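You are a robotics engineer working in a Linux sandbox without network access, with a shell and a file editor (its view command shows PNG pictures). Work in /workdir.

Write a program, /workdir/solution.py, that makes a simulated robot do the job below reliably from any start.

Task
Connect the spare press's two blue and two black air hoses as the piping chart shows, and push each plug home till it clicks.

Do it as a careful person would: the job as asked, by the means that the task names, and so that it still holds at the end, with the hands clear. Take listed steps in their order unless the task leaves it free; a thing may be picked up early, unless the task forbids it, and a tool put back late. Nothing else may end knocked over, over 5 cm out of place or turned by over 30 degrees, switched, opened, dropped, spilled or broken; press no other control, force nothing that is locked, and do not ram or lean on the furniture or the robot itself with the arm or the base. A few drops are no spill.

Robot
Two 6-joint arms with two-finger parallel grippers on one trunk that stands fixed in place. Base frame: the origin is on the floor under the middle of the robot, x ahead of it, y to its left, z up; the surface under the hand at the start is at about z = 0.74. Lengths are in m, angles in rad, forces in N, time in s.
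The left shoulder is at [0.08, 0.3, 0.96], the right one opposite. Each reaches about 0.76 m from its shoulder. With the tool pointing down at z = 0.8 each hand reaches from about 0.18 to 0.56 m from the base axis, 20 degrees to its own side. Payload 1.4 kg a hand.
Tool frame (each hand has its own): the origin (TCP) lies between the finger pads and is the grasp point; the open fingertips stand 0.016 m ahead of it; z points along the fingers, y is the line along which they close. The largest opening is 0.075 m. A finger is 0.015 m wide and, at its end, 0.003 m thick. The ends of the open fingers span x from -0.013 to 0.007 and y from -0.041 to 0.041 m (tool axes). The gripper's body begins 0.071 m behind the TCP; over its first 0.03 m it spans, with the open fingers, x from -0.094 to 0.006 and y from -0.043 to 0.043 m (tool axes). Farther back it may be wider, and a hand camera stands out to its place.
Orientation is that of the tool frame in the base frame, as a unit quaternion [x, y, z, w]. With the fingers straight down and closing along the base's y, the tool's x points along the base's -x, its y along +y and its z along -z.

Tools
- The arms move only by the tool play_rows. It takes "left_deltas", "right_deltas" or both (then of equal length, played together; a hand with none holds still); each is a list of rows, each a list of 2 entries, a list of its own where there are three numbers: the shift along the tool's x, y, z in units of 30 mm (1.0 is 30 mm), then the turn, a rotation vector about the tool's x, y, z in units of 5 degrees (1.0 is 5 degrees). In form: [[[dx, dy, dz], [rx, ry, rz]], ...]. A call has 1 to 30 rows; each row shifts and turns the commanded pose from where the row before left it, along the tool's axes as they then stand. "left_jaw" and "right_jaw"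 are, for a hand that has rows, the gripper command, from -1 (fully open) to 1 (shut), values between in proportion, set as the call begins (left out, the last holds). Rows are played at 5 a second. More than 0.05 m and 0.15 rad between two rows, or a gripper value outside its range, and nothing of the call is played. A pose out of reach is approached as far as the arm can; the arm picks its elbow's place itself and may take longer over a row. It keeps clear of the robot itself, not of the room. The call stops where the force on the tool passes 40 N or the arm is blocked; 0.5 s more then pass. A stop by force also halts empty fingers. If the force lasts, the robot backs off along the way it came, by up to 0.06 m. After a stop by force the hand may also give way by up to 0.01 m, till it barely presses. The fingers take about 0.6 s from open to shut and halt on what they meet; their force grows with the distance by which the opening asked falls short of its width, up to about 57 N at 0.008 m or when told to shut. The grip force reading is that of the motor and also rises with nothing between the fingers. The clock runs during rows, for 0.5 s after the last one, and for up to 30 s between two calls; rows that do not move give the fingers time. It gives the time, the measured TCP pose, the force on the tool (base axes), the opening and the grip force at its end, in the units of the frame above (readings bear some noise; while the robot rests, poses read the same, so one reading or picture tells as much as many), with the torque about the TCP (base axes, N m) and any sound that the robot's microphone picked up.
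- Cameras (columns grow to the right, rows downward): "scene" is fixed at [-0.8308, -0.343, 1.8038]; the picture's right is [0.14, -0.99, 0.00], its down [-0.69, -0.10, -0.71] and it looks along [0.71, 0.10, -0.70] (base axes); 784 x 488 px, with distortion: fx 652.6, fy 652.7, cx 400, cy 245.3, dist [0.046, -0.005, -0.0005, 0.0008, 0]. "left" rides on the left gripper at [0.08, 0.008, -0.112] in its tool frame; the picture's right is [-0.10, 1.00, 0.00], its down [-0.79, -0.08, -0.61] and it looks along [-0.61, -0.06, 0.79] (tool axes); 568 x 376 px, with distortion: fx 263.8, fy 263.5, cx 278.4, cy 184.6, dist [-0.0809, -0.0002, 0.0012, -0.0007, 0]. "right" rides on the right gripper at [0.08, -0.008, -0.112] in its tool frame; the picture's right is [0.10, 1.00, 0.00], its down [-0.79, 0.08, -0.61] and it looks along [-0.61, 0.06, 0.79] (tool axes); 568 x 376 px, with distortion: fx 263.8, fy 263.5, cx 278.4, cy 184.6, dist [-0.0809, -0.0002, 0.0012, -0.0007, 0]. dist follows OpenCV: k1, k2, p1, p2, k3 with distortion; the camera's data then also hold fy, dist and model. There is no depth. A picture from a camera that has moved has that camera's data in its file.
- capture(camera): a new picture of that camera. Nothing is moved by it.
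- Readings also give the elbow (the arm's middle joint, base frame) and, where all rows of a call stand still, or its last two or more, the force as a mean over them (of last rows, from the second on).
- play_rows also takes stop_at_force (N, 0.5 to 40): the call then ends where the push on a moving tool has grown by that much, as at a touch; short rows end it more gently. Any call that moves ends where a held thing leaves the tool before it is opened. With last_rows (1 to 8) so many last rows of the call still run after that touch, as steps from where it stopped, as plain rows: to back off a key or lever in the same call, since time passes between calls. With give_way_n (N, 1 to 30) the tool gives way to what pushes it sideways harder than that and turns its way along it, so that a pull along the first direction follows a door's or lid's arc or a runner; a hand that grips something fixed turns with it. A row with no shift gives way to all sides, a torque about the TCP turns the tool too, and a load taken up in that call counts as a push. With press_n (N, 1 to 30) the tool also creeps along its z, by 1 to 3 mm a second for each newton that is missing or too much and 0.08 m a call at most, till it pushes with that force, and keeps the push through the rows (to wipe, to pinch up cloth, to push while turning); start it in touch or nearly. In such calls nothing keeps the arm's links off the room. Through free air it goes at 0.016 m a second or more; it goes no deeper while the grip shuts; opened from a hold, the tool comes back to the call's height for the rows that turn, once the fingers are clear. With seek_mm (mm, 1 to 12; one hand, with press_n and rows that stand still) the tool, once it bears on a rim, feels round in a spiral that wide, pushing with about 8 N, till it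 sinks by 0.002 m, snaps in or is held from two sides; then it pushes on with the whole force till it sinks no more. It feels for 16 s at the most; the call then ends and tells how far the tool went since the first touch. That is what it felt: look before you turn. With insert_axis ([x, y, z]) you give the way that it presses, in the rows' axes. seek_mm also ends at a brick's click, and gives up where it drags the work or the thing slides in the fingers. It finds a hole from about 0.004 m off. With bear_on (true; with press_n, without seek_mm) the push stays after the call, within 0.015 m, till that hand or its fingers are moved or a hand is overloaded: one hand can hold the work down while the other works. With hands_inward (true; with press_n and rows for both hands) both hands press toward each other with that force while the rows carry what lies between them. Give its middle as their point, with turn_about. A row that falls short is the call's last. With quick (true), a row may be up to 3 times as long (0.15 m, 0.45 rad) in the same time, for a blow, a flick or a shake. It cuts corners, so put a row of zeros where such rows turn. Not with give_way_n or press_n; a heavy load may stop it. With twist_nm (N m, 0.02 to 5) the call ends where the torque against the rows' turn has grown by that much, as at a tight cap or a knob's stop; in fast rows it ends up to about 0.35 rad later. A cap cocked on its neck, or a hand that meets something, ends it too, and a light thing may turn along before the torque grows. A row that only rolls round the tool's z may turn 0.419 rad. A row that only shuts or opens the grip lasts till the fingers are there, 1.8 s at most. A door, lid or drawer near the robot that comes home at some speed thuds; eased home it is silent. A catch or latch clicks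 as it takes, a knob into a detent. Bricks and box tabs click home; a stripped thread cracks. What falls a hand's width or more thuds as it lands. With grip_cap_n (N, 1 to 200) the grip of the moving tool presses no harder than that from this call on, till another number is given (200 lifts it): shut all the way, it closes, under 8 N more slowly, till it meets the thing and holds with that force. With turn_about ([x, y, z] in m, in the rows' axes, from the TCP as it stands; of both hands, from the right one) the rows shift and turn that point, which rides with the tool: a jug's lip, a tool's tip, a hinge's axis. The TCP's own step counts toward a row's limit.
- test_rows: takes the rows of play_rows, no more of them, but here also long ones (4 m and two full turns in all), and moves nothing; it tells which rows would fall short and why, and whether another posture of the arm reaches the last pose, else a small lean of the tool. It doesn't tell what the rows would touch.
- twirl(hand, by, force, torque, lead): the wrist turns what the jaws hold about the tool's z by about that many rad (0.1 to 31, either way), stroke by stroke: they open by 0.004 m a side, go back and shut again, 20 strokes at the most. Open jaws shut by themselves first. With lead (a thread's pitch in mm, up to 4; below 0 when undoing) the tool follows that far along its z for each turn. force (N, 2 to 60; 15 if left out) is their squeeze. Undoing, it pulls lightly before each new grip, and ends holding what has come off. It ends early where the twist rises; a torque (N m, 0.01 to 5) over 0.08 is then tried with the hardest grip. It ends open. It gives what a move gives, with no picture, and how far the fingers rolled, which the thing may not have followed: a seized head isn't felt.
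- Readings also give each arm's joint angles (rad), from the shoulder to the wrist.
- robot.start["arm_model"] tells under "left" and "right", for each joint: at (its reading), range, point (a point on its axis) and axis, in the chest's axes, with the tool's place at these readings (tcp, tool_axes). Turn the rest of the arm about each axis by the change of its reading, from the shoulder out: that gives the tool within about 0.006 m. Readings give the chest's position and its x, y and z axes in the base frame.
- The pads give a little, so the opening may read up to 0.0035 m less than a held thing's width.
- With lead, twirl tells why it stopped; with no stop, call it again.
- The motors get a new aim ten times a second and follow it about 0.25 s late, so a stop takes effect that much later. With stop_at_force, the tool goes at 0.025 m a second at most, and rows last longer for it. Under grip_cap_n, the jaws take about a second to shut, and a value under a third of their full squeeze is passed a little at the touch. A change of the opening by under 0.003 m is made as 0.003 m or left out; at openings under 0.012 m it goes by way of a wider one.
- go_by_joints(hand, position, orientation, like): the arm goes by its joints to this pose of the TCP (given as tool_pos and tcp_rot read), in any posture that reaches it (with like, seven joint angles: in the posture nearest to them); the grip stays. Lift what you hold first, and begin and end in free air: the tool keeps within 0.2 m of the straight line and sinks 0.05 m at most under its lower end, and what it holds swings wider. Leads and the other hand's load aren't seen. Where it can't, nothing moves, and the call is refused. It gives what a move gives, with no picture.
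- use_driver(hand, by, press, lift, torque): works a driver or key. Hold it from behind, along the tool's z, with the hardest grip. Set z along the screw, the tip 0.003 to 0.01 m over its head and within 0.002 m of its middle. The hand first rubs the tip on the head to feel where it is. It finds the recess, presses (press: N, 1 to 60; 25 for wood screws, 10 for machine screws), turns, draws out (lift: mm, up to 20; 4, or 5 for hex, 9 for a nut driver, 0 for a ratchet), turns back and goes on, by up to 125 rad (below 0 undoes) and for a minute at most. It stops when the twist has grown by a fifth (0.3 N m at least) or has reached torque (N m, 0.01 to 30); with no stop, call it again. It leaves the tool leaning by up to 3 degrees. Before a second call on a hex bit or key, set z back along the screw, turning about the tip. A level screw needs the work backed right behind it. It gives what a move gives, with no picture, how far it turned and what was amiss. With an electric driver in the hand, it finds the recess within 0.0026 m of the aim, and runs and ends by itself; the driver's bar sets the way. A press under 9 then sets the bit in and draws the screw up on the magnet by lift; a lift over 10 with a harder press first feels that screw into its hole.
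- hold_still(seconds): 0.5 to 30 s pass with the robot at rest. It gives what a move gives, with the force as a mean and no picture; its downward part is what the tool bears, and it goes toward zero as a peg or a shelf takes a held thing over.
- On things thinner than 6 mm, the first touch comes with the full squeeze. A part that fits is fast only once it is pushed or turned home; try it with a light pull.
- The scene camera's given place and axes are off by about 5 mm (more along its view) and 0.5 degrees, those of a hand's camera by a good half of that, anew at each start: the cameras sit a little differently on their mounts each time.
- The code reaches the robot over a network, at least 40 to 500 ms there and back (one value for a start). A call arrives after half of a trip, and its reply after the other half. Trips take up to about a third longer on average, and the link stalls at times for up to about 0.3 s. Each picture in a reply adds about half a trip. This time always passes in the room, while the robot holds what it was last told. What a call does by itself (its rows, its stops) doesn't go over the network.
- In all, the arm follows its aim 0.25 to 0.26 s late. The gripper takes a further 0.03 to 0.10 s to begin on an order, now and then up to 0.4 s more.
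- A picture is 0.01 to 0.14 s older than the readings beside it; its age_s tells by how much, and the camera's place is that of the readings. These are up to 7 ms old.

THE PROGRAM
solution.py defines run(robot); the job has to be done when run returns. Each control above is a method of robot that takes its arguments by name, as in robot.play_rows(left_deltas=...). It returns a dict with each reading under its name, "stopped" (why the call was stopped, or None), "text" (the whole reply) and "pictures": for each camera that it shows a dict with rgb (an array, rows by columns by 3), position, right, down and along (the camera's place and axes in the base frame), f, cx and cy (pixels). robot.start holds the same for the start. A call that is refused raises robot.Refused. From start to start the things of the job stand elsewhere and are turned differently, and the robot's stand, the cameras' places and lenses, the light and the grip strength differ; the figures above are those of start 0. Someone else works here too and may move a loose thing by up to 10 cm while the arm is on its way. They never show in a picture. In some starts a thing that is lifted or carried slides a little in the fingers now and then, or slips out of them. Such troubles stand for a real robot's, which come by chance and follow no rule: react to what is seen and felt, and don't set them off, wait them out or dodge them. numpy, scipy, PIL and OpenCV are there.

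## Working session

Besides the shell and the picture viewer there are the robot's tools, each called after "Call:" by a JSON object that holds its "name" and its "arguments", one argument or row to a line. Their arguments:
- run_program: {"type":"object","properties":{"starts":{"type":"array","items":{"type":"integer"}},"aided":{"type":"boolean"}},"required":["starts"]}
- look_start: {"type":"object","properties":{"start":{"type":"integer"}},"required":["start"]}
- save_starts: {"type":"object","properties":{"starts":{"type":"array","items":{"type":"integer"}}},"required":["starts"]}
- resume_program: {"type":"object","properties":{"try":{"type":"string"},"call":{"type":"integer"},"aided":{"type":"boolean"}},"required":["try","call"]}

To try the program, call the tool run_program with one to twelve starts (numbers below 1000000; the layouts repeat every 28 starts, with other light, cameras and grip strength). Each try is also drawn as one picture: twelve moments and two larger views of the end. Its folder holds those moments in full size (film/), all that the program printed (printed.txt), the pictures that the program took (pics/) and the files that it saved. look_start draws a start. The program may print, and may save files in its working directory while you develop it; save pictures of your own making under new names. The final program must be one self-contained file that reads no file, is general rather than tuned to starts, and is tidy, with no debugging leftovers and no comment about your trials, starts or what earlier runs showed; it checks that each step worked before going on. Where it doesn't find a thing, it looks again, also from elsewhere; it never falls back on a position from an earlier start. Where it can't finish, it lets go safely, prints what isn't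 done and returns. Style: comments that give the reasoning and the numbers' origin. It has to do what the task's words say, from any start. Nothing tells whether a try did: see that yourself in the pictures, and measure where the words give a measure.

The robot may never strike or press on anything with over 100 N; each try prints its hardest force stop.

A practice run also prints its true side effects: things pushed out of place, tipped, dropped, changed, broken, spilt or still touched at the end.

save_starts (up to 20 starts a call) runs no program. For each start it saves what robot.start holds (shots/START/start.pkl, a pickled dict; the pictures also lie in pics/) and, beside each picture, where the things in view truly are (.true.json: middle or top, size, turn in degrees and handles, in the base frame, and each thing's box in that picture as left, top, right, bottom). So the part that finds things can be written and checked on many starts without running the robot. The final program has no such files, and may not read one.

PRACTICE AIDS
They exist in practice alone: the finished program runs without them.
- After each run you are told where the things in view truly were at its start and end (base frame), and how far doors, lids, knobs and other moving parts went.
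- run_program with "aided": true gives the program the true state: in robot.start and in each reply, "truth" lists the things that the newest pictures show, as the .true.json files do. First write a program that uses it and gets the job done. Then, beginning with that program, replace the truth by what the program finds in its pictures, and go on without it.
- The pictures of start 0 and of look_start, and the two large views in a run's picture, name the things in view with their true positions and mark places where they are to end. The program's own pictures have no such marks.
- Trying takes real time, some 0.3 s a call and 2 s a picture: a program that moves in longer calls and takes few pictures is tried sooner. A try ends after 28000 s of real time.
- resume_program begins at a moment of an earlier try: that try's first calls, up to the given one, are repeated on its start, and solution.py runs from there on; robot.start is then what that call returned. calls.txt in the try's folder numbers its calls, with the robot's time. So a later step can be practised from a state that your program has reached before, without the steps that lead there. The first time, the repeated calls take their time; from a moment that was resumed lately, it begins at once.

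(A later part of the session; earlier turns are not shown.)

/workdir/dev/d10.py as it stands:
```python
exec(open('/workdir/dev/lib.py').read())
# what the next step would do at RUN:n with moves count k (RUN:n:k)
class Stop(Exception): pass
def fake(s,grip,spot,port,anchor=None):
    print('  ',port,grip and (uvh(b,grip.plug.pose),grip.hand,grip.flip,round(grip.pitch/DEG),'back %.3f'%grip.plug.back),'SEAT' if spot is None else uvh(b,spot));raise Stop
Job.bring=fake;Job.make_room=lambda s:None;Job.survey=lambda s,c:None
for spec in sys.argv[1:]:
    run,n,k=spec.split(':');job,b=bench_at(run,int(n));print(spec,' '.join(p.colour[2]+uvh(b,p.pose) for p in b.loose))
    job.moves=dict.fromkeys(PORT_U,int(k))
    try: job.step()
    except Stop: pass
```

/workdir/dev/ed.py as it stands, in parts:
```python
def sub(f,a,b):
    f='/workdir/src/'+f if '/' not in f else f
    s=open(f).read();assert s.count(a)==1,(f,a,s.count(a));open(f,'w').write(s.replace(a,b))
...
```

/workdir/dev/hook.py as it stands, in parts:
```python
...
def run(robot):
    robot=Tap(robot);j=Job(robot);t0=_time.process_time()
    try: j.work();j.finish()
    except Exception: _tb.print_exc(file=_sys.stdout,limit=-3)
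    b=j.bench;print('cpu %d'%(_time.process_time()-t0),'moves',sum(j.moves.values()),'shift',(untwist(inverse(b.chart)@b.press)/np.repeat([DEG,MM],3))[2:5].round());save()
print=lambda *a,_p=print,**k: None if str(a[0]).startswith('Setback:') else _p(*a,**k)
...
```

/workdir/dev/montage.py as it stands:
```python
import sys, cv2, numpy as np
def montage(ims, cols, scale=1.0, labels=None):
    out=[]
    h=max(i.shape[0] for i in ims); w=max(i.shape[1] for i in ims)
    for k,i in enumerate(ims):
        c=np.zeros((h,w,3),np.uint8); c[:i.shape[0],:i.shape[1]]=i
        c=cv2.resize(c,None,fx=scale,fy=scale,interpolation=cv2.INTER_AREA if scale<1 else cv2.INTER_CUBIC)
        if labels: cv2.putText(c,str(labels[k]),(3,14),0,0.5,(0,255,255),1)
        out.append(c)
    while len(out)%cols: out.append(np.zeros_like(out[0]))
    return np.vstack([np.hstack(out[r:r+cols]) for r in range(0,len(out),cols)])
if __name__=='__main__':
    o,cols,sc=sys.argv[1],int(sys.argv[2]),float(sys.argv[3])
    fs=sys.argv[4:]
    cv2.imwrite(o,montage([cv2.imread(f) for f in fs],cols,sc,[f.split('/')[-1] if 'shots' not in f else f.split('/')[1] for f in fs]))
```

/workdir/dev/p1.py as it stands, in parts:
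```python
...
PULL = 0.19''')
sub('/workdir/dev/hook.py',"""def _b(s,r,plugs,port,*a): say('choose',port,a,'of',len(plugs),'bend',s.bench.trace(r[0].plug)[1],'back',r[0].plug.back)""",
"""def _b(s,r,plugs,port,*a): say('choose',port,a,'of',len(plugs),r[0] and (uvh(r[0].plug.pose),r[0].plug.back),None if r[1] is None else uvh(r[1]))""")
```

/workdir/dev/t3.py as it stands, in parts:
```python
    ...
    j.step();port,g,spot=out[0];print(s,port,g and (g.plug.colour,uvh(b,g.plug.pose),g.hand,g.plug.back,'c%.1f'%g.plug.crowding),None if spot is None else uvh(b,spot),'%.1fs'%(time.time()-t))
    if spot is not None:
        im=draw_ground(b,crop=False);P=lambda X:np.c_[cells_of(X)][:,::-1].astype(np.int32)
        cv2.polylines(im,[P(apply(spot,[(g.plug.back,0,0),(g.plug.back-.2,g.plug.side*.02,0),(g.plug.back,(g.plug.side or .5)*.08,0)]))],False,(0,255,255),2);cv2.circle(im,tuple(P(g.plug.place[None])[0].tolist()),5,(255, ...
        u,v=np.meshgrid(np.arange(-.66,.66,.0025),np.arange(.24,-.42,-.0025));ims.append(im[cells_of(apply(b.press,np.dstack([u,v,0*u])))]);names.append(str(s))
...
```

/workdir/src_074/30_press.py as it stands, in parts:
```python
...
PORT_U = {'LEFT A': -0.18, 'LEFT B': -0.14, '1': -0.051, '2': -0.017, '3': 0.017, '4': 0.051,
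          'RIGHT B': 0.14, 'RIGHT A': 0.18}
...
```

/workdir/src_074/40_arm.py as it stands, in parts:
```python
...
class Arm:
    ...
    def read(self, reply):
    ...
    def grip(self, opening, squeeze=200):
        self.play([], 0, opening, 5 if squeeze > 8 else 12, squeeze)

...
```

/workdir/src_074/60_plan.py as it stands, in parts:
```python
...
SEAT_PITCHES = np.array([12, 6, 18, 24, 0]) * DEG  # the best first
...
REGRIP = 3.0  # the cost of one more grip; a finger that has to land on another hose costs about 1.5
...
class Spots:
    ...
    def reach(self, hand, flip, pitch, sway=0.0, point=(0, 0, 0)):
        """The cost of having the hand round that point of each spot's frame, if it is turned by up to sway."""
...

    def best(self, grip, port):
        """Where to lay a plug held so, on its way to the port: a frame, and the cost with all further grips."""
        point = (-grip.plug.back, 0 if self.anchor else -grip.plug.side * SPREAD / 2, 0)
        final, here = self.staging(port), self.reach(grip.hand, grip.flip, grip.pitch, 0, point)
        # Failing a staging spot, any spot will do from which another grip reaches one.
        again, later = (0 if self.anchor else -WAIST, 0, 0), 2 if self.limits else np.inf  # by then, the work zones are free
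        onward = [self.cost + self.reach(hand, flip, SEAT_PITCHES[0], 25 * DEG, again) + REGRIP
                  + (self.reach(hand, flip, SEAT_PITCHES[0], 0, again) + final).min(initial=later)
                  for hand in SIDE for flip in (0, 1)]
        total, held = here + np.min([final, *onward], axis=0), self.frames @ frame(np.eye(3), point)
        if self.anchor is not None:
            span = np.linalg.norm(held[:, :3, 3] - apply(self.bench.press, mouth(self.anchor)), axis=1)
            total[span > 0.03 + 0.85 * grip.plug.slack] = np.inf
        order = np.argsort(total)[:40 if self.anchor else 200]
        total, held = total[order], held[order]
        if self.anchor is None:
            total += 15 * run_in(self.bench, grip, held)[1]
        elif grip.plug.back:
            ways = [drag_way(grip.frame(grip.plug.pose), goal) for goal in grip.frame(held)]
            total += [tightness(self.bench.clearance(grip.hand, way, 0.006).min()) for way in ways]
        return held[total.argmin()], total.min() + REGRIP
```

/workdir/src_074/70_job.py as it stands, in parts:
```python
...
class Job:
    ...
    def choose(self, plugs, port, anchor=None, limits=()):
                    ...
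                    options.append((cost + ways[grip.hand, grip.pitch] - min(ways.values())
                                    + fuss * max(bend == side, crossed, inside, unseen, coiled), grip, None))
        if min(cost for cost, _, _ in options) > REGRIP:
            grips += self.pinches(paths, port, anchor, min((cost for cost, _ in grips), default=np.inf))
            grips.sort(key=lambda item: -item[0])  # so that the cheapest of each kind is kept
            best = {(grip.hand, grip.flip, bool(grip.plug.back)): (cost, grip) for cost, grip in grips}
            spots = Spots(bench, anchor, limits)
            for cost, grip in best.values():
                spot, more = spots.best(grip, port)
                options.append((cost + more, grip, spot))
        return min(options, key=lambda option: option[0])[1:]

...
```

```bash
cd /workdir && cat src/50_bench.py
```

```text
# ---------------------------------------------------------------- what stands where

SHOULDERS = np.array([[(0.06 - x, y - half, 0), (0.06 + x, y + half, top)] for y in (-0.3, 0.3)
                      for x, half, top in ((0.046, 0.048, 1.1), (0.03, 0.1, 0.885))])  # as test_rows has them
POSTS = np.array([[(-0.06, -0.06, 0), (0.06, 0.06, 2.0)], *SHOULDERS])  # these can't be passed overhead
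# The chart stands somewhere within these, in the press's frame. It leans back at 54 degrees.
CHART_BOXES = np.array([[(-0.27, 0.07 + 0.72 * rise, 0), (0.27, 0.45, rise)] for rise in np.arange(0.015, 0.28, 0.025)])
CELL, CORNER, CELLS = 2.5 * MM, np.array([-0.6, -1.1]), (640, 880)
GRID = np.dstack([*np.moveaxis(CORNER + CELL * np.moveaxis(np.indices(CELLS), 0, -1), -1, 0), np.full(CELLS, LYING_Z)])
TRAVEL_Z = 0.85  # the fingertips then pass over seated plugs and all of the press but its knob


def cells_of(X):
    i = np.clip((X[..., :2] - CORNER) / CELL + 0.5, 0, np.array(CELLS) - 1).astype(int)
    return i[..., 0], i[..., 1]


def lookout(hand, degrees):
    """A tool frame high above the table, that far outward round the shoulder."""
    return from_polar(hand, np.array([degrees * DEG * SIDE[hand], 0.24, 0.99, 0, 0, 0]))


def behind_platform(plug, camera):
    """Whether the platform hides part of a plug at that frame from the camera, or nearly so."""
    return hidden_by(PLATFORM[None], apply(plug, patch((-16, 8), (-8, 8))), camera[:3, 3], 8 * MM).any()


def lowest_tip(pose, opening):
    """How high the lowest corner of the fingertips is."""
    return apply(pose, [(x, s * opening / 2, FINGERTIP) for x in (-0.007, FINGER_BACK) for s in (-1, 1)])[:, 2].min()


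def hand_points(hand, poses, opening):
    """Points on the underside of the hand and its camera at these frames."""
    z = np.r_[16:-45:-6, -53, -62] * MM
    thick, far = (np.interp(-z, -FINGER[:, 0], FINGER[:, i]) for i in (1, 2))
    far = np.minimum(far, -0.0185 + 0.95 * z)  # the slanting edge as it collides is straight
    points = [np.c_[FINGER_BACK + (far - FINGER_BACK) * k, s * (opening / 2 + thick * (1 - 0.7 * k)), z]
              for s in (-1, 1) for k in (0, 0.5, 1)]
    points.append([(x, y, -0.071) for x in np.linspace(-0.094, 0.006, 5) for y in (-0.05, -0.025, 0, 0.025, 0.05)])
    ball = unit([(x, y, z) for x in (-1, 0, 1) for y in (-1, 0, 1) for z in (0, 1) if x or y or z])
    points += [(0.084, 0, -0.117) + 0.022 * ball, [(0.03, 0, -0.11), (0.05, 0, -0.11)]]
    R, p = poses[..., :3, :3], poses[..., :3, 3]
    # A wrist motor sticks out on the side away from the shoulder.
    wrist = p - R @ WRIST_TO_TCP
    motor = wrist + 0.11 * level(heading_of(wrist - arm_base(hand))) - 0.04 * UP
    return np.concatenate([np.vstack(points) @ np.swapaxes(R, -1, -2) + p[..., None, :], motor[..., None, :]], -2)


def gaps_to(boxes, X):
    x, y, z = np.moveaxis(X.astype(np.float32), -1, 0)
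    for low, high in np.float32(boxes):
        across, along = np.maximum(low[0] - x, x - high[0]), np.maximum(low[1] - y, y - high[1])
        yield np.hypot(across.clip(0), along.clip(0)) + np.maximum(across, along).clip(max=0), z - high[2]


def body_room(hand, q, opening):
    """How far the hand is from the robot's own body, which the robot judges by its readings."""
    points = hand_points(hand, tool_frame(hand, q), opening)
    motor = np.linalg.norm(points - arm_base(hand), axis=-1) - 0.069  # the shoulder's
    return np.min([motor, *(np.maximum(*gap) for gap in gaps_to([PLATFORM, *POSTS], points))], axis=(0, -1))


class Bench:
    """Keeps the press's place and both arms' joint offsets up to date from the pictures (a Kalman filter),
    and knows how high things stand everywhere."""

    UNKNOWNS, PRESS, ARM = 23, slice(20, 23), {'left': slice(0, 10), 'right': slice(10, 20)}

    def __init__(self, robot):
        self.arms = {hand: Arm(robot, hand) for hand in SIDE}
        self.place = None  # x, y and yaw of the press
        unsure = np.r_[np.array([0.6, 0.9, 0.8, 3, 2, 3]) * DEG, np.array([3, 4, 2]) * MM, 0.4 * DEG]
        self.spread = np.diag(np.r_[unsure, unsure, 0.05, 0.05, 0.2] ** 2)
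        self.plugged = set()
        self.chart = None  # the press's frame when it was found: the chart stands behind that
        self.loose, self.failed = [], []  # the plugs on the table, and the grips that have failed
        self.ground = {name: np.zeros(CELLS, np.float32) for name in ('seen', 'table', *COLOURS)}  # as last seen

    @property
    def press(self):
        return frame(spin(2, self.place[2]), (*self.place[:2], TABLE))

    def expect(self, arm):
        """The camera's frame relative to the press, and how that changes with the unknowns."""
        def view(change):
            x, y, yaw = self.place + change[self.PRESS]
            camera = arm.pose_with(arm.error + change[self.ARM[arm.hand]]) @ arm.mount
            return inverse(frame(spin(2, yaw), (x, y, TABLE))) @ camera
        expected = view(np.zeros(self.UNKNOWNS))
        return expected, np.array([untwist(inverse(expected) @ view(1e-5 * e)) for e in np.eye(self.UNKNOWNS)]).T / 1e-5

    def learn(self, miss, H, noise):
        gain = self.spread @ H.T @ np.linalg.inv(H @ self.spread @ H.T + noise)
        change = gain @ miss
        self.spread -= gain @ H @ self.spread
        self.place = self.place + change[self.PRESS]
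        for arm in self.arms.values():
            arm.error = arm.error + change[self.ARM[arm.hand]]

    def doubt_press(self, distance):
        self.spread[self.PRESS, self.PRESS] += np.diag([distance, distance, distance / 0.15]) ** 2

    def press_slid(self, u, distance):
        """Pushed near one end, the press turns about a point beyond its middle, as pictures of it show."""
        self.place = self.place + distance * np.r_[0.5 * self.press[:2, 1], np.sign(u) / 0.4]
        self.doubt_press(0.003 + 0.3 * abs(distance))

    def doubt_arm(self, arm):
        """The offsets change a little with the posture."""
        own = self.ARM[arm.hand]
        self.spread[own, own] += np.diag(np.array([0.02, 0.06, 0.06, 0.15, 0.15, 0.1, 0, 0, 0, 0]) * DEG) ** 2

    def observe(self, arm, shot, search=False):
        """Finds the press in the picture and learns from it. Returns the camera's frame relative to it, or None."""
        unmodelled, fit = spread_of(0.3 * DEG, 1.2 * MM), None
        if self.place is not None:
            expected, H = self.expect(arm)
            spread = H @ self.spread @ H.T + unmodelled
            fit = fit_press(shot, [expected], expected, 4 * spread, self.plugged)
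            in_view = shot.shows(shot.project(PRESS_EDGES.point, expected)).mean()
            search |= in_view > 0.6 and not behind_platform(self.press, shot.pose) and np.linalg.norm(expected[:3, 3]) < 0.45
            if fit is None and in_view > 0.2:
                near = np.random.default_rng(0).multivariate_normal(np.zeros(6), 2 * spread + spread_of(DEG, 4 * MM), 1500)
                fit = fit_press(shot, climb(shot, expected @ twist(near), 30), expected, 25 * spread, self.plugged)
        if fit is None and search:
            starts = search_press(shot)
            fit = fit_press(shot, starts, starts[0], spread_of(5 * DEG, 0.03), self.plugged, 60) if len(starts) else None
            if fit is not None:
                press = shot.pose @ inverse(fit[0])
                if press[2, 2] < np.cos(12 * DEG) or abs(press[2, 3] - TABLE) > 0.05:
                    return None
                self.place = np.r_[press[:2, 3], heading_of(press[:3, 0])]
                self.chart = self.press if self.chart is None else self.chart
                self.doubt_press(0.03)
        if fit is None:
            return None
        seen, noise = fit[0], np.linalg.inv(fit[1] + np.linalg.inv(spread_of(5 * DEG, 0.03))) + unmodelled
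        expected, H = self.expect(arm)
        miss = untwist(inverse(expected) @ seen)
        if miss @ np.linalg.solve(H @ self.spread @ H.T + noise, miss) > 40:
            self.doubt_press(0.01)  # too far off for chance: it has been moved
        self.learn(miss, H, noise)
        shot.pose = arm.pose @ arm.mount
        return seen

    def touched_table(self, arm, surely):
        """Learns from fingertips that rest on the table; unless that is sure, they may rest on a hose."""
        def height(change):
            return lowest_tip(arm.pose_with(arm.error + change[self.ARM[arm.hand]]), arm.opening)
        now = height(np.zeros(self.UNKNOWNS))
        H = np.array([[(height(1e-5 * e) - now) / 1e-5 for e in np.eye(self.UNKNOWNS)]])
        self.doubt_arm(arm)
        if now - TABLE < (9 if surely else 2) * MM + 2 * np.sqrt(H @ self.spread @ H.T):
            self.learn(np.array([TABLE - now]), H, np.eye(1) * (0.5 * MM) ** 2)

    def look(self, arm, search=False):
        shot = arm.look()
        shot.view = self.observe(arm, shot, search)
        if self.place is not None and arm.held is None:
            self.note_table(shot)
        return shot

    def in_sight(self, shot, X, pose=None):
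        """Which points the picture shows, near enough and not behind the press or the platform."""
        pose = shot.pose if pose is None else pose
        eye, back = pose[:3, 3], inverse(self.press)
        seen = shot.shows(shot.project(X, pose)) & (np.linalg.norm(X - eye, axis=1) < min(0.52, 2.4 * (eye[2] - TABLE)))
        seen[seen] = ~hidden_by(PLATFORM[None], X[seen], eye, 4 * MM)
        seen[seen] = ~hidden_by(PRESS_BOXES[1:], apply(back, X[seen]), apply(back, eye), MM)
        return seen

    def note_table(self, shot):
        """Enters what lies on the table in this picture, in place of what was known there."""
        low, high = (cells_of(shot.pose[:3, 3] + d) for d in (-0.42, 0.42))
        window = np.s_[low[0]:high[0], low[1]:high[1]]
        places = GRID[window]
        seen = self.in_sight(shot, places.reshape(-1, 3)).reshape(places.shape[:2])
        uv, ground = shot.project(places[seen]), {}
        for name in ('table', 'metal', *COLOURS):
            ground[name] = np.zeros(seen.shape, np.float32)
            ground[name][seen] = sample(shot.maps[name], uv)
        for name, known in self.ground.items():
            known[window][seen] = ground[name][seen] if name in ground else 1
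        old = [plug for plug in self.loose if not self.in_sight(shot, apply(plug.pose, patch((-32, 0, 30), (-14, 14)))).all()
               and self.ground['table'][cells_of(apply(plug.pose, patch(range(-15, 11, 5), (-5, 0, 5))))].mean() < 0.85]
        # The platform's dark edge may look like a plug's collar.
        new = [plug for plug in spot_plugs(shot, places, ground)
               if not self.is_seated(shot, plug) and not behind_platform(plug.pose, shot.pose)]
        for plug in new:
            same = [other for other in old if other.colour == plug.colour and np.linalg.norm(other.place - plug.place) < 0.03]
            if same:
                old.remove(min(same, key=lambda other: np.linalg.norm(other.place - plug.place)))
        known, self.loose = old + sorted(new, key=lambda plug: plug.score), []
        for colour in COLOURS:  # where there seem to be too many, the newest and clearest are believed
            self.loose += [plug for plug in reversed(known) if plug.colour == colour][:self.unplugged(colour)]

    def unplugged(self, colour):
        return sum(COLOUR_OF[port] == colour for port in PORT_U if port not in self.plugged)

    def trace(self, plug):
        """Follows the plug's hose over the map, as the best of many smooth paths along its colour.

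        Returns the path, and the side of the plug to which the hose bends: 1 for its left, -1 for its right.
        """
        likely = blur(np.maximum(self.ground[plug.colour], 0.25 * (1 - self.ground['table'])), 0.8).clip(0, 0.5)
        paths, start = apply(plug.pose, [[(-TIP, 0, 0)]]), heading_of(-plug.pose[:3, 0])
        headings, scores, turns = np.array([start]), np.zeros(1), np.arange(-28, 29, 7) * DEG
        for along in np.arange(0, HOSE_LENGTH, 0.008) / HOSE_LENGTH:
            parent, turn = np.repeat(np.arange(len(paths)), len(turns)), np.tile(turns, len(paths))
            headings = headings[parent] + turn
            ends = paths[parent, -1] + 0.008 * level(headings)
            stiffness = 0.3 if 0.35 < along < 0.65 else 3  # it bends mostly in the middle
            scores = scores[parent] + sample(likely, ((ends[:, :2] - CORNER) / CELL)[:, ::-1]) - stiffness * turn ** 2
            order = np.argsort(-scores)
            _, first = np.unique(np.c_[(*cells_of(ends), np.rint(headings / 0.25))][order], axis=0, return_index=True)
            keep = order[np.sort(first)[:600]]
            paths, headings, scores = np.concatenate([paths[parent[keep]], ends[keep, None]], 1), headings[keep], scores[keep]
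        best = np.argmax(scores + 2 * np.any([np.linalg.norm(paths[:, -1] - other.place, axis=1) < 0.03 for other in self.loose
                                              if other.colour == plug.colour and other is not plug], axis=0))
        return paths[best], 1 if headings[best] < start else -1

    def stretches(self, colour, path, farthest):
        """Places at which a hose can be pinched, up to that far along the path from its plug."""
        for i in range(round(farthest / 0.008), 4, -2):
            pose = frame(spin(2, heading_of(path[i - 2] - path[i + 2])), path[i])
            beside = apply(pose, patch(range(-24, 5, 4), (-17, -14, -11, -8, 8, 11, 14, 17)))
            if self.ground[colour][cells_of(path[i - 2:i + 3])].mean() > 0.2:
                yield Stretch(colour, pose, path, 0.008 * i, 4 * (1 - self.ground['table'][cells_of(beside)].mean()))

    def forget_hose(self, colour, path):
        """Takes the hose along this path off the map, as it is about to be moved."""
        # The path begins at the tail of one plug, and ends about at the other.
        gone = [other for other in self.loose if other.colour == colour
                and (np.linalg.norm(apply(other.pose, (-TIP, 0, 0)) - path[0]) < 0.01
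                     or np.linalg.norm(other.place - path[-1]) < 0.03)]
        self.loose = [other for other in self.loose if other not in gone]
        hose = np.zeros(CELLS, np.uint8)
        for X in (path, *(apply(other.pose, patch((-20, 20), (0,))) for other in gone)):
            cv2.polylines(hose, [np.c_[cells_of(X)][:, ::-1].astype(np.int32)], False, 1, 7)
        self.ground['table'][hose > 0], self.ground[colour][hose > 0] = 1, 0

    def failures(self, grip):
        """A cost for trying again where a grip has failed, most of all in the same way.

        A hose that could not be pinched may stand off the table for some way.
        """
        return sum(1.5 + ((old.hand, old.flip) == (grip.hand, grip.flip)) + (old.pitch == grip.pitch) for old in self.failed
                   if np.linalg.norm(old.plug.place - grip.plug.place) < (0.06 if old.plug.back and grip.plug.back else 0.015))

    def is_seated(self, shot, plug):
        """Whether what was taken for a plug on the table is one in a port, in the same line of sight."""
        eye = shot.pose[:3, 3]
        return any(np.linalg.norm(np.cross(apply(self.press, mouth(port) - [0, 0.01, 0]) - eye, unit(plug.place - eye))) < 0.012
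                   for port in self.plugged)

    def gaps(self, X, port=None):
        """For each box that the hands must keep off: how far the points lie beside it, and how far above its top.

        The fitting of the port that is being worked on is left out.
        """
        yield from gaps_to([PLATFORM], X)
        if self.place is not None:
            fittings = [[mouth(other) - [RING, 0.04 * (other in self.plugged), PORT_Z], mouth(other) + [RING, 0.013, RING]]
                        for other in PORT_U if other != port]
            now, at_first = apply(inverse(self.press), X), apply(inverse(self.chart), X)
            yield from gaps_to([*PRESS_BOXES, *fittings], now)
            at_first[..., 1] = np.minimum(at_first[..., 1], now[..., 1])  # the chart is behind the press wherever that has slid
            yield from gaps_to(CHART_BOXES, at_first)

    def too_low(self, hand, poses, opening, margin):
        """By how much the hand at these frames has to rise to keep the margin; below 0 where it is clear."""
        return np.max([np.where(beside < margin, margin - above, -1).max(-1)
                       for beside, above in self.gaps(hand_points(hand, poses, opening))], axis=0)

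    def room(self, X, port=None):
        """How far points are from the nearest fixture."""
        return np.min([np.maximum(*gap) for gap in self.gaps(X, port)], axis=0)

    def clearance(self, hand, poses, opening, port=None):
        """How far the hand at these frames is from the nearest fixture; -1 where the arm can't reach."""
        kept, q = np.full(poses.shape[:-2], -1.0), self.arms[hand].angles(poses)
        reached = joint_room(q) > 0.05
        kept[reached] = np.minimum(self.room(hand_points(hand, poses[reached], opening), port).min(-1),
                                   body_room(hand, q[reached], opening))
        return kept

    def route(self, arm, start, goal, opening, height, lane=None):
        """Frames round the shoulder from above the start to above the goal, at that height at least.

        With lane, they keep that far in front of the press's middle while they pass it, and go round
        the platform rather than over it, where a carried hose would stay lying.
        """
        ends = np.array([polar(arm.hand, start), polar(arm.hand, goal)])
        way = np.linspace(*ends, int(np.abs((ends[1] - ends[0]) / [0.06, 0.02, 1, 0.12, 0.12, 0.12]).max()) + 3)
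        if lane is not None:
            detours = np.arange(-0.3, 0.1, 0.005)
            tried = way[1:-1, None] + detours[:, None] * [0, 1, 0, 0, 0, 0]
            tried[..., 2] = np.maximum(tried[..., 2], height)
            poses = from_polar(arm.hand, tried)
            u, v, _ = np.moveaxis(apply(inverse(self.press), poses[..., :3, 3]), -1, 0)
            cost = (np.abs(detours) + 3 * (v + lane - 2 * (np.abs(u) - 0.24).clip(0)).clip(0)
                    + 30 * (0.215 - tried[..., 1]).clip(0) + 10 * self.too_low(arm.hand, poses, opening, 0.018).clip(0))
            way[1:-1, 1] += detours[cost.argmin(1)]
        floor = way[:, 2] + self.too_low(arm.hand, from_polar(arm.hand, way), opening, 0.02 if lane is None else 0.01)
        way[:, 2] = np.maximum(way[:, 2], ndimage.maximum_filter1d(np.maximum(floor, height), 7))
        for _ in range(25):  # up there the arm reaches less far, and the wrist bends down less
            q = arm.angles(from_polar(arm.hand, way))
            way[:, 1] += 0.004 * (body_room(arm.hand, q, opening) < 0.004) - 0.01 * ~(q[:, 2] > JOINT_LOW[2] - 0.05)
            way[:, 4] += 2 * DEG * (q[:, 3] > JOINT_HIGH[3] - 0.06)
        return from_polar(arm.hand, way)

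    def travel(self, arm, goal, opening=None, height=TRAVEL_Z, lane=None, step=0.04):
        """Takes the hand up, round its shoulder and down to the frame."""
        poses = self.route(arm, arm.pose, goal, max(arm.opening, opening or 0), height, lane)
        if poses[0, 2, 3] > arm.pose[2, 3] + 0.005:
            # It rises straight at first, since the fingers may stand between things.
            clear = shifted(arm.pose, min(poses[0, 2, 3] - arm.pose[2, 3], 0.11) * UP)
            rise = np.array([between(arm.pose, clear, 0.25), between(arm.pose, clear, 0.6), between(clear, poses[0], 0.5)])
            arm.follow([*arm.reachable(rise), poses[0]])
        arm.follow(poses[1:], step, opening)
        if poses[-1, 2, 3] > goal[2, 3] + 0.005:
            arm.settle(poses[-1], 0.004, tries=1)
            arm.follow([between(poses[-1], goal, 0.5), goal], 0.015)
        self.doubt_arm(arm)

    def park(self, arm):
        """Puts an arm out of the other's way, if it isn't."""
        if arm.pose[1, 3] * SIDE[arm.hand] < 0.42 or arm.pose[2, 3] < 0.93:
            self.travel(arm, lookout(arm.hand, 45))

    def use(self, hand):
        self.park(self.arms['left' if hand == 'right' else 'right'])
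        return self.arms[hand]
```

```bash
cd /workdir && cat dev/ed.py && sed -n 278,305p src/65_hands.py && grep -n "moves" src/*.py dev/*.py | grep -v "^dev/hook" | head -30; cat dev/duckstat.py; grep -n "PLATFORM" src/*.py | head
```

```text
def sub(f,a,b):
    f='/workdir/src/'+f if '/' not in f else f
    s=open(f).read();assert s.count(a)==1,(f,a,s.count(a));open(f,'w').write(s.replace(a,b))
def cut(f,a,b,new):
    f='/workdir/src/'+f if '/' not in f else f
    s=open(f).read();i=s.index(a);j=s.index(b,i) if b else len(s);open(f,'w').write(s[:i]+new+s[j:])
                break
        return np.linalg.norm(np.cross(way, miss))

    def rocking(self, port, angle):
        """Nods up and down by that angle, as far as the hand has room."""
        arm, nods = self.arm, ROCKING * angle
        room = self.bench.clearance(arm.hand, nodded(arm.pose, self.tip, self.bench.press[:3, 1], nods), 0.014, port)
        return nods[room > min(room[0], 0) - 2 * MM]

    def press_home(self, port, snaps, height):
        """Pushes ever harder till the plug snaps in. height is that of its tip while it is straight in the bore.

        A straight plug takes 16 to 18 N, and one cocked by 4 degrees more than the press stands at its ends.
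        Its tilt is not known that well, so it is rocked up and down through the straight.
        """
        arm, force, lift, slides = self.arm, 15.0, -0.8, 0
        tip, press = self.depth(port, False)
        for angle in np.array([4.5, 4.5, 6, 7.5, 9, 9]) * DEG:
            if slides == 2 or abs(tip[0]) > 7 * MM or abs(tip[2]) > 10 * MM:
                return
            # A hand that sinks or rides up cocks the plug in the fingers, so that is countered.
            lift = np.clip(lift - 0.6 * (tip[2] - height) / MM, -4, 3)
            (line, way), start = self.line_at(port, shifted(press, height * UP)), apply(arm.pose, self.tip)
            arm.push(line, self.tip, force * way + lift * UP, self.rocking(port, angle))
            slid = way @ (apply(arm.pose, self.tip) - start) - (arm.snaps > snaps) * HOME / 2
            if slid > 5 * MM:
                self.bench.press_slid(PORT_U[port], slid)
            if arm.snaps > snaps:
src/10_kin.py:95:# moves, and the signs are changed so that both arms share one set of formulas.
src/10_kin.py:133:    """How a point of the tool moves with each joint (3 x 6)."""
src/20_cam.py:120:    expected and spread (6 x 6 covariance, of moves about the pivot frame) are what is known beforehand.
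src/35_plug.py:75:    moves = np.array([(0, 0, 4 * DEG * a, x * MM, y * MM, 0) for a, x, y in itertools.product((0, -1, 1), repeat=3)])
src/35_plug.py:88:                tried = best @ twist(moves * step)
src/70_job.py:5:MOST_SETBACKS, MOST_MOVES = 24, 36  # a job without trouble takes 3 to 6 moves
src/70_job.py:20:        self.moves = dict.fromkeys(PORT_U, 0)  # how often a plug was to be laid ready for each port
src/70_job.py:118:        paths, fuss = [], 0 if anchor else np.clip(15 - 1.5 * self.moves[port], 0, 12)
src/70_job.py:151:        self.moves[port] += spot is not None
src/70_job.py:250:        for _ in range(30):  # the force eases off as the press moves, or it would run on
src/70_job.py:411:        while setbacks < MOST_SETBACKS and sum(self.moves.values()) < MOST_MOVES:
dev/body.py:4:    M=pickle.load(open(f'runs/{run}/moves.pkl','rb'))
dev/body2.py:5:    if run[:3] not in ('047','048','049') or not os.path.exists(f'runs/{run}/moves.pkl'): continue
dev/body2.py:6:    M=pickle.load(open(f'runs/{run}/moves.pkl','rb'))
dev/d10.py:2:# what the next step would do at RUN:n with moves count k (RUN:n:k)
dev/d10.py:9:    job.moves=dict.fromkeys(PORT_U,int(k))
dev/d2.py:2:run=sys.argv[1];M=pickle.load(open(f'/workdir/runs/{run}/moves.pkl','rb'))
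dev/d6.py:2:run=sys.argv[1];M=pickle.load(open(f'/workdir/runs/{run}/moves.pkl','rb'))
dev/p1.py:202:sub('70_job.py',"MOST_SETBACKS, MOST_MOVES, MOST_PULLS = 24, 24, 4  # a job without trouble takes 2 to 6 moves",
dev/p1.py:203:"MOST_SETBACKS, MOST_MOVES, MOST_PULLS, MOST_SHOVES, MOST_CLEARINGS = 24, 24, 4, 10, 4  # a job without trouble takes 3 to 6 moves")
dev/p1.py:279:        while setbacks < MOST_SETBACKS and sum(self.moves.values()) < MOST_MOVES:
dev/pf.py:3:run=sys.argv[1];M=pickle.load(open(f'runs/{run}/moves.pkl','rb'))
exec(open('/workdir/dev/lib.py').read())
import re
rows=[]
for f in sorted(glob.glob('runs/0[5-9]*/log.txt')):
    if int(f[5:8])<int(sys.argv[1]): continue
    D=[];port=None
    for l in open(f):
        if '] seat ' in l: port=l.split('seat ')[1].strip()
        m=re.match(r'\[(\d+)\]\s+duck \((-?\d+),(-?\d+),(-?\d+)\) z (\d+)',l)
        if m and abs(int(m[2]))<120 and abs(int(m[4]))<10: D.append((port,*map(int,m.groups())))
    if not D: continue
    try: L=log(f[5:-8])
    except Exception: continue
    for port,n,u,v,h,z in D:
        e=[x for x in L if x['n']<=n][-1];x,y,yaw=e['place'];P=frame(spin(2,yaw),(x,y,0));s=np.sign(u)
        c=apply(inverse(P),(0.16,0.43*np.sign(y),0))*1e3
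        d=next(gaps_to([PLATFORM],apply(P,np.array([[u,v-20,0]])*MM)))[0][0]*1e3
        col=COLOUR_OF[port];tops=[]
        for k in [x for x in L if n<x['n']<n+70 and x['truth']]:
            T=[t for t in k['truth'] if t['name']==col+' air hose' and t['top_z']>0.77]
            T=[t for t in T if s*apply(inverse(P),t['centre'])[0]>0]
            if T: tops.append(int(T[0]['top_z']*1e3))
        rows.append((d,f[5:-8],n,port,u,v,z,'corner',int(c[0]),int(c[1]),'pitch %d'%round(np.arcsin(e['held'][2,0])/DEG),'top max',max(tops,default=0),'end',tops[-1:]))
for r in sorted(rows): 
    if r[0]<45 or r[-1]>[790]: print('%d'%r[0],*r[1:])
print(len(rows))
src/10_kin.py:20:PLATFORM = np.array([(-0.08, -0.43, 0.8), (0.16, 0.43, 0.855)])  # the robot's own, seen in the pictures
src/30_press.py:118:                  | hidden_by(PLATFORM[None], apply(shot.pose @ inverse(pose), edges.point), shot.pose[:3, 3], 5 * MM))
src/50_bench.py:27:    return hidden_by(PLATFORM[None], apply(plug, patch((-16, 8), (-8, 8))), camera[:3, 3], 8 * MM).any()
src/50_bench.py:63:    return np.min([motor, *(np.maximum(*gap) for gap in gaps_to([PLATFORM, *POSTS], points))], axis=(0, -1))
src/50_bench.py:171:        seen[seen] = ~hidden_by(PLATFORM[None], X[seen], eye, 4 * MM)
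src/50_bench.py:264:        yield from gaps_to([PLATFORM], X)
src/60_plan.py:77:            or hidden_by(PLATFORM[None], apply(shot.pose @ inverse(shot.view), collar), shot.pose[:3, 3], 0.01).any()):
```

```bash
cd /workdir && grep -n "choose\|lay\|SETBACK" runs/074_start183/log.txt | cut -c1-170 | head -90
```

```text
3:[48] choose LEFT B () of 2 ('(-279,-85,20)', 0.0) None
19:[99] choose 3 ('LEFT B',) of 1 ('(-273,-143,50)', 0.0) None
39:[168] choose RIGHT A () of 2 ('(400,60,-166)', 0.17) (131,-251,-45)
40:[168] choose LEFT A (None, [np.float64(0.48), np.float64(0.51)]) of 4 ('(427,-145,-171)', 0.17) (-51,-188,135)
44:[183] lay (-51,-188,135) (True,)
46:[213] choose RIGHT A () of 2 ('(402,48,167)', 0.164) (115,-200,-90)
50:[234] lay (115,-200,-90) (True,)
52:[266] choose RIGHT A () of 2 ('(105,-210,-60)', 0.17) (410,-207,29)
56:[280] lay (410,-207,29) (True,)
58:[307] choose RIGHT A () of 2 ('(390,-37,5)', 0.0) None
78:[393] choose 2 ('RIGHT A',) of 1 ('(341,-117,-47)', 0.0) None
107:[496] choose RIGHT B () of 2 ('(-369,-221,-25)', 0.17) (-350,-239,90)
112:[512] lay (-350,-239,90) (True,)
115:[538] choose RIGHT B () of 2 ('(-344,-234,82)', 0.17) (-305,-85,75)
120:[552] lay (-305,-85,75) (True,)
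122:[577] choose RIGHT B () of 2 ('(-301,-81,67)', 0.17) (-350,-240,90)
126:[591] lay (-350,-240,90) (True,)
129:[614] choose RIGHT B () of 2 ('(-354,-239,79)', 0.17) (-305,-85,75)
134:[628] lay (-305,-85,75) (True,)
136:[655] choose RIGHT B () of 2 ('(-304,-77,75)', 0.17) (-350,-240,90)
140:[671] lay (-350,-240,90) (True,)
143:[694] choose RIGHT B () of 2 ('(-355,-235,91)', 0.17) (-305,-85,75)
148:[709] lay (-305,-85,75) (True,)
150:[734] choose RIGHT B () of 2 ('(-296,-79,65)', 0.17) (-350,-240,90)
154:[751] lay (-350,-240,90) (True,)
157:[774] choose RIGHT B () of 2 ('(-352,-230,79)', 0.17) (-305,-85,75)
162:[788] lay (-305,-85,75) (True,)
164:[813] choose RIGHT B () of 2 ('(-304,-82,68)', 0.17) (-350,-240,90)
168:[830] lay (-350,-240,90) (True,)
171:[854] choose RIGHT B () of 2 ('(-353,-239,81)', 0.17) (-305,-85,75)
176:[870] lay (-305,-85,75) (True,)
178:[895] choose RIGHT B () of 2 ('(-297,-78,66)', 0.17) (-350,-240,90)
182:[912] lay (-350,-240,90) (True,)
185:[935] choose RIGHT B () of 2 ('(-360,-223,91)', 0.17) (-272,-90,59)
190:[948] lay (-272,-90,59) (True,)
192:[975] choose RIGHT B () of 2 ('(-271,-81,49)', 0.17) (-305,-205,75)
196:[991] lay (-305,-205,75) (True,)
199:[1015] choose RIGHT B () of 2 ('(-320,-195,96)', 0.164) (-311,-83,75)
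203:[1028] lay (-311,-83,75) (True,)
205:[1056] choose RIGHT B () of 2 ('(-294,-81,60)', 0.17) (-345,-205,75)
209:[1077] lay (-345,-205,75) (True,)
212:[1100] choose RIGHT B () of 2 ('(-344,-206,65)', 0.17) (-272,-90,59)
217:[1112] lay (-272,-90,59) (True,)
219:[1137] choose RIGHT B () of 2 ('(-266,-78,57)', 0.17) (-305,-205,75)
223:[1152] lay (-305,-205,75) (True,)
226:[1175] choose RIGHT B () of 2 ('(-302,-208,63)', 0.17) (-305,-85,75)
231:[1191] lay (-305,-85,75) (True,)
233:[1216] choose RIGHT B () of 2 ('(-302,-81,71)', 0.17) (-349,-240,90)
237:[1236] lay (-349,-240,90) (True,)
240:[1261] choose RIGHT B () of 2 ('(-359,-223,96)', 0.17) (-305,-85,75)
245:[1275] lay (-305,-85,75) (True,)
247:[1303] choose RIGHT B () of 2 ('(-302,-80,66)', 0.17) (-349,-240,90)
251:[1320] lay (-349,-240,90) (True,)
254:[1344] choose RIGHT B () of 2 ('(-350,-230,83)', 0.17) (-305,-85,75)
259:[1356] lay (-305,-85,75) (True,)
261:[1384] choose RIGHT B () of 2 ('(-321,-75,92)', 0.164) (-116,-240,90)
265:[1403] lay (-116,-240,90) (True,)
268:[1430] choose RIGHT B () of 2 ('(-90,-285,140)', 0.17) (277,-193,-14)
272:[1448] lay (277,-193,-14) (True,)
274:[1475] choose RIGHT B () of 2 ('(389,-56,-35)', 0.0) None
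292:[1539] choose 4 ('RIGHT B',) of 1 ('(321,-156,-60)', 0.0) None
312:[1607] choose LEFT A () of 2 ('(-231,-211,100)', 0.0) (-360,-79,0)
314:[1624] lay (-360,-80,0) (True,)
316:[1650] choose LEFT A () of 2 ('(-366,-83,14)', 0.0) None
332:[1707] choose 1 ('LEFT A',) of 1 ('(-324,-172,59)', 0.0) None
```

```bash
cd /workdir && cat > dev/p20.py <<'EOF'
exec(open('/workdir/dev/ed.py').read())
sub('60_plan.py','''    def best(self, grip, port):
        """Where to lay a plug held so, on its way to the port: a frame, and the cost with all further grips."""
''','''    def best(self, grip, port, used):
        """Where to lay a plug held so, on its way to the port: a frame, and the cost with all further grips.

        used lists the hands that have moved it so far. Counting on them again and again would go round in circles.
        """
''')
sub('60_plan.py','''                  + (self.reach(hand, flip, SEAT_PITCHES[0], 0, again) + final).min(initial=later)
''','''                  + (self.reach(hand, flip, SEAT_PITCHES[0], 0, again) + final).min(initial=later)
                  + 1.5 * used.count(hand) + REGRIP * ((hand, flip) == (grip.hand, grip.flip) and grip.plug.side != 0)
''')
sub('70_job.py',"self.moves = dict.fromkeys(PORT_U, 0)  # how often a plug was to be laid ready for each port",
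"self.moves = {port: [] for port in PORT_U}  # the hand of each move that was to lay a plug ready for the port")
sub('70_job.py',"15 - 1.5 * self.moves[port]","15 - 1.5 * len(self.moves[port])")
sub('70_job.py',"spots.best(grip, port)","spots.best(grip, port, self.moves[port])")
sub('70_job.py',"        self.moves[port] += spot is not None\n","        if spot is not None:\n            self.moves[port].append(grip.hand)\n")
sub('70_job.py',"sum(self.moves.values())","sum(map(len, self.moves.values()))")
sub('/workdir/dev/hook.py',"sum(j.moves.values())","sum(map(len,j.moves.values()))")
sub('/workdir/dev/d10.py',"dict.fromkeys(PORT_U,int(k))","{p:[{'l':'left','r':'right'}[c] for c in k] for p in PORT_U}")
EOF
python3 dev/p20.py && time python3 dev/d10.py 074_start183:496: 074_start183:538:l 074_start183:577:ll 074_start183:614:lll 074_start183:168: 074_start183:213: 074_start183:266:r 074_start183:1430:ll
```

```text
074_start183:496: u(-233,-209,102) u(-194,-282,123)
   RIGHT B None SEAT
074_start183:538:l u(-196,-281,123) u(-233,-206,100) a(-513,-284,91) a(-488,-335,102)
   RIGHT B ('(-344,-234,82)', 'left', 0, 12, 'back 0.170') (86,-282,-75)
074_start183:577:ll u(-231,-210,106) u(-194,-283,123) a(-477,-106,93) a(-462,-90,67)
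   RIGHT B ('(-307,-135,109)', 'left', 1, 12, 'back 0.164') (-111,-276,104)
074_start183:614:lll u(-194,-286,125) u(-233,-209,100) a(-489,-358,115) a(-523,-293,102)
   RIGHT B None SEAT
074_start183:168: u(283,-75,140) a(-426,-44,1) a(-384,-43,-4)
   RIGHT A ('(283,-75,140)', 'right', 1, 12, 'back 0.000') (199,-240,-90)
074_start183:213: u(-233,-209,102) u(283,-71,128) u(317,-90,153) u(-194,-284,123) a(-382,-45,-2) a(-426,-44,1)
   RIGHT A ('(360,84,112)', 'right', 0, -10, 'back 0.170') (508,-251,45)
074_start183:266:r u(277,-253,-109) u(281,-237,-88) u(-196,-286,117) u(-233,-214,102) a(-382,-45,-2)
   RIGHT A ('(105,-210,-60)', 'right', 0, 12, 'back 0.170') (410,-207,29)
074_start183:1430:ll u(-236,-207,100) u(-197,-277,121) a(-283,-270,89) a(-262,-322,95)
   RIGHT B ('(-90,-285,140)', 'right', 0, 18, 'back 0.170') (171,-211,-45)
real	0m40.061s
user	0m50.255s
sys	0m0.498s
```

```bash
cd /workdir && cat dev/lib.py; sed -n 104,135p runs/074_start183/log.txt | cut -c1-200
```

```text
# loads all parts of the program into one namespace for offline work
import glob,pickle,sys,json,time
sys.path.insert(0,'/workdir/dev')
for _f in sorted(glob.glob('/workdir/src/*.py')): exec(compile(open(_f).read(),_f,'exec'))
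from montage import montage
np.set_printoptions(precision=4,suppress=True,linewidth=200)
def start(s): return pickle.load(open(f'/workdir/shots/{s}/start.pkl','rb'))
def truth(s):
    out=[]
    for c in ('scene','left','right'):
        for t in json.load(open(f'/workdir/shots/{s}/pics/000_{c}.true.json'))['things']:
            if not any(t['name']==o['name'] and t['centre']==o['centre'] for o in out): out.append(t)
    return out
def find(tr,name): return [t for t in tr if t['name']==name]
def pressT(t): return frame(spin(2,t['yaw']*DEG),[t['centre'][0],t['centre'][1],.74])
def plugdir(t): y=(t['yaw']-90)*DEG;s=np.sin(t['tilt']*DEG);return np.array([np.cos(y)*s,np.sin(y)*s,-np.cos(t["tilt"]*DEG)])
def readT(r,h): return frame(Rotation.from_quat(r[h+'_tcp_rot']).as_matrix(),r[h+'_tool_pos'])
def camT(p): return frame(np.array([p['right'],p['down'],p['along']]).T,p['position'])
def dots(im,uv,s,col=(0,0,255),r=10):
    for u in (np.asarray(uv).reshape(-1,2)+.5)*s-.5:
        if np.isfinite(u).all() and np.abs(u).max()<1e4: cv2.circle(im,tuple((u*8).round().astype(int)),r,col,-1,cv2.LINE_AA,3)
    return im
def big(rgb,s,g=.8): return cv2.resize((255*(rgb[:,:,::-1]/255.)**g).astype(np.uint8),None,fx=s,fy=s,interpolation=cv2.INTER_CUBIC)
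def log(run):
    L=pickle.load(open(glob.glob(f'/workdir/runs/{run}/log.pkl')[0],'rb'))
    for e in L:
        for k in ('pose','mount'): e[k][:3,:3]=Rotation.from_matrix(e[k][:3,:3]).as_matrix()
    return L
def shot_of(e,pose=None):
    sh=Shot(dict(e['pic'],rgb=cv2.imdecode(e['png'],1)),e['pose'] if pose is None else pose,e['opening']);sh.mask_hand(e['mount']);sh.view=e['view'];sh.maps=materials(sh);return sh

def draw_ground(b,tr=None,sc=1,crop=True):
    g=b.ground;im=np.dstack([g['blue']*255+g['seen']*40,g['table']*110+g['seen']*40+g['blue']*120,g['black']*200+g['seen']*40]).clip(0,255).astype(np.uint8)
    def poly(X,c): cv2.polylines(im,[np.c_[cells_of(X)][:,::-1].astype(np.int32)],True,c,1)
    for lo,hi in PRESS_BOXES[:1]: poly(apply(b.press,[(lo[0],lo[1],0),(hi[0],lo[1],0),(hi[0],hi[1],0),(lo[0],hi[1],0)]),(255,255,255))
    lo,hi=PLATFORM;poly(np.array([(lo[0],lo[1],0),(hi[0],lo[1],0),(hi[0],hi[1],0),(lo[0],hi[1],0)]),(0,255,255))
    for p in b.loose: poly(apply(p.pose,patch((-20,),(-6,6)).tolist()+[(.025,0,0)]),(255,255,255))
    if not crop: return im
    return cv2.resize(im[::-1,::-1][50:-80,60:-60],None,fx=sc,fy=sc,interpolation=cv2.INTER_AREA)
class FakeRobot:
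    def __init__(s,n): s.start=start(n)
def bench_at(run,n,ground=16):
    L=log(run);job=Job(FakeRobot(0));b=job.bench;E=[x for x in L if x['n']<=n]
    for h,a in b.arms.items():
        own=[x for x in E if x['hand']==h];a.first=own[0]['q'];a.mount=own[-1]['mount'];a.error=np.r_[own[-1]['error'],0][:10];a.q=own[-1]['q'];a.opening=own[-1]['opening'];a.held=own[-1]['held']
    b.place=[x for x in L if x['place'] is not None][5]['place'];b.chart=b.press
    for e in [x for x in E if x['place'] is not None and x['held'] is None][-ground:] if ground else []:
        b.place=e['place'];b.plugged=e['plugged'];b.note_table(shot_of(e))
    b.place=E[-1]['place'];b.plugged=set(E[-1]['plugged']);job.calibrated=True
    for h,a in b.arms.items(): a.shot=shot_of([x for x in E if x['hand']==h][-1])
    return job,b
def at(b,u,v,h,z=LYING_Z): return b.press@frame(spin(2,(h+90)*DEG),(u*MM,v*MM,z-TABLE))
def uvh(b,T): u,v,z=apply(inverse(b.press),T[:3,3])*1e3;return '(%d,%d,%d)'%(u,v,wrap(heading_of(T[:3,0])-b.place[2]-np.pi/2)/DEG)
def pol(h,T): return (polar(h,T)/[DEG,1e-3,1e-3,DEG,DEG,DEG]).round()
def scatter(x,y,c,title,xl,yl,W=420,H=340):
    im=np.full((H,W,3),255,np.uint8);f=lambda a,b:(int(30+(a-xl[0])/(xl[1]-xl[0])*(W-40)),int(H-20-(b-yl[0])/(yl[1]-yl[0])*(H-45)))
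    for a in np.linspace(*xl,5): cv2.line(im,f(a,yl[0]),f(a,yl[1]),(220,)*3);cv2.putText(im,'%g'%a,(f(a,0)[0]-12,H-5),0,.4,(0,0,0))
    for b in np.linspace(*yl,5): cv2.line(im,f(xl[0],b),f(xl[1],b),(220,)*3);cv2.putText(im,'%g'%b,(0,f(0,b)[1]),0,.4,(0,0,0))
    for a,b,k in zip(x,y,c): cv2.circle(im,f(np.clip(a,*xl),np.clip(b,*yl)),3,{'g':(0,160,0),'y':(0,200,200),'o':(0,120,255),'r':(0,0,255),'b':(255,0,0)}[k],-1 if k!='g' else 1)
    cv2.putText(im,title,(30,14),0,.45,(0,0,0));return im
[481]    > ['heard: snap']
[481]   pushes 4:3.3/-1^0.0 11:9.0/0^0.0 15:8.5/-1^-0.7 16:10.7/0^-0.4
[496] scan u(-233,-209,102)0.0 u(-194,-282,123)0.2 a(-426,-44,1)0.2 a(-382,-44,-2)0.3
[496] choose RIGHT B () of 2 ('(-369,-221,-25)', 0.17) (-350,-239,90)
[497] take black (-369,-221,-25) left flip 0 pitch 12 roll 0 crowd 0.12
[497]   PINCH 0.17
[511]   touch True [1.1 0.5 3.4]
[512]   w 0.0048
[512] lay (-350,-239,90) (True,)
[522]   touch True [1.7 0.9 3.3]
[538] scan u(-196,-281,123)0.0 u(-233,-206,100)0.3 a(-513,-284,91)0.2 a(-488,-335,102)0.0
[538] choose RIGHT B () of 2 ('(-344,-234,82)', 0.17) (-305,-85,75)
[538] take black (-344,-234,82) left flip 0 pitch 12 roll 0 crowd 0.01
[538]   PINCH 0.17
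[551]   touch True [2.7 0.6 3.5]
[552]   w 0.0044
[552] lay (-305,-85,75) (True,)
[577] scan u(-231,-210,106)0.0 u(-194,-283,123)0.4 a(-477,-106,93)1.1 a(-462,-90,67)0.3
[577] choose RIGHT B () of 2 ('(-301,-81,67)', 0.17) (-350,-240,90)
[577] take black (-301,-81,67) left flip 0 pitch 12 roll 0 crowd 0.13
[577]   PINCH 0.17
[591]   w 0.0046
[591] lay (-350,-240,90) (True,)
[600]   touch True [0.4 0.4 3.7]
[614] scan u(-194,-286,125)0.2 u(-233,-209,100)0.0 a(-489,-358,115)0.1 a(-523,-293,102)0.0
[614] choose RIGHT B () of 2 ('(-354,-239,79)', 0.17) (-305,-85,75)
[614] take black (-354,-239,79) left flip 0 pitch 12 roll 0 crowd 0.00
[614]   PINCH 0.17
[627]   touch True [ 0.4 -0.2  3.8]
[628]   w 0.0048
[628] lay (-305,-85,75) (True,)
[655] scan u(-232,-209,106)0.0 u(-196,-282,121)0.4 a(-457,-105,72)1.1 a(-477,-120,100)1.0
```

```bash
cd /workdir && sed -i 's/bench_at(run,int(n))/bench_at(run,int(n),70)/' dev/d10.py && time python3 dev/d10.py 074_start183:496: 074_start183:538:l 074_start183:577:ll 074_start183:614:lll 074_start183:614:l 074_start183:168: 074_start183:213: 
```

```text
074_start183:496: u(-233,-209,102) u(-194,-282,123) a(-426,-44,1) a(-382,-44,-2)
   RIGHT B ('(-369,-221,-25)', 'left', 0, 12, 'back 0.170') (29,-279,-90)
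074_start183:538:l u(-196,-281,123) u(-233,-206,100) a(-513,-284,91) a(-488,-335,102)
   RIGHT B ('(-344,-234,82)', 'left', 0, 12, 'back 0.170') (29,-279,-90)
074_start183:577:ll u(-231,-210,106) u(-194,-283,123) a(-477,-106,93) a(-462,-90,67)
   RIGHT B ('(-301,-81,67)', 'left', 0, 12, 'back 0.170') (29,-280,-90)
074_start183:614:lll u(-194,-286,125) u(-233,-209,100) a(-489,-358,115) a(-523,-293,102)
   RIGHT B ('(-354,-239,79)', 'left', 0, 12, 'back 0.170') (29,-279,-90)
074_start183:614:l u(-194,-286,125) u(-233,-209,100) a(-489,-358,115) a(-523,-293,102)
   RIGHT B ('(-354,-239,79)', 'left', 0, 12, 'back 0.170') (29,-279,-90)
074_start183:168: u(320,-97,149) u(304,-281,147) u(344,-302,151) u(283,-75,140) a(-426,-44,1) a(-384,-43,-4)
   LEFT A ('(427,-145,-171)', 'right', 1, 12, 'back 0.170') (-51,-188,135)
074_start183:213: u(-233,-209,102) u(283,-71,128) u(317,-90,153) u(-194,-284,123) a(-382,-45,-2) a(-426,-44,1)
   RIGHT A ('(360,84,112)', 'right', 0, -10, 'back 0.170') (508,-251,45)
real	1m8.890s
user	1m42.832s
sys	0m1.110s
```

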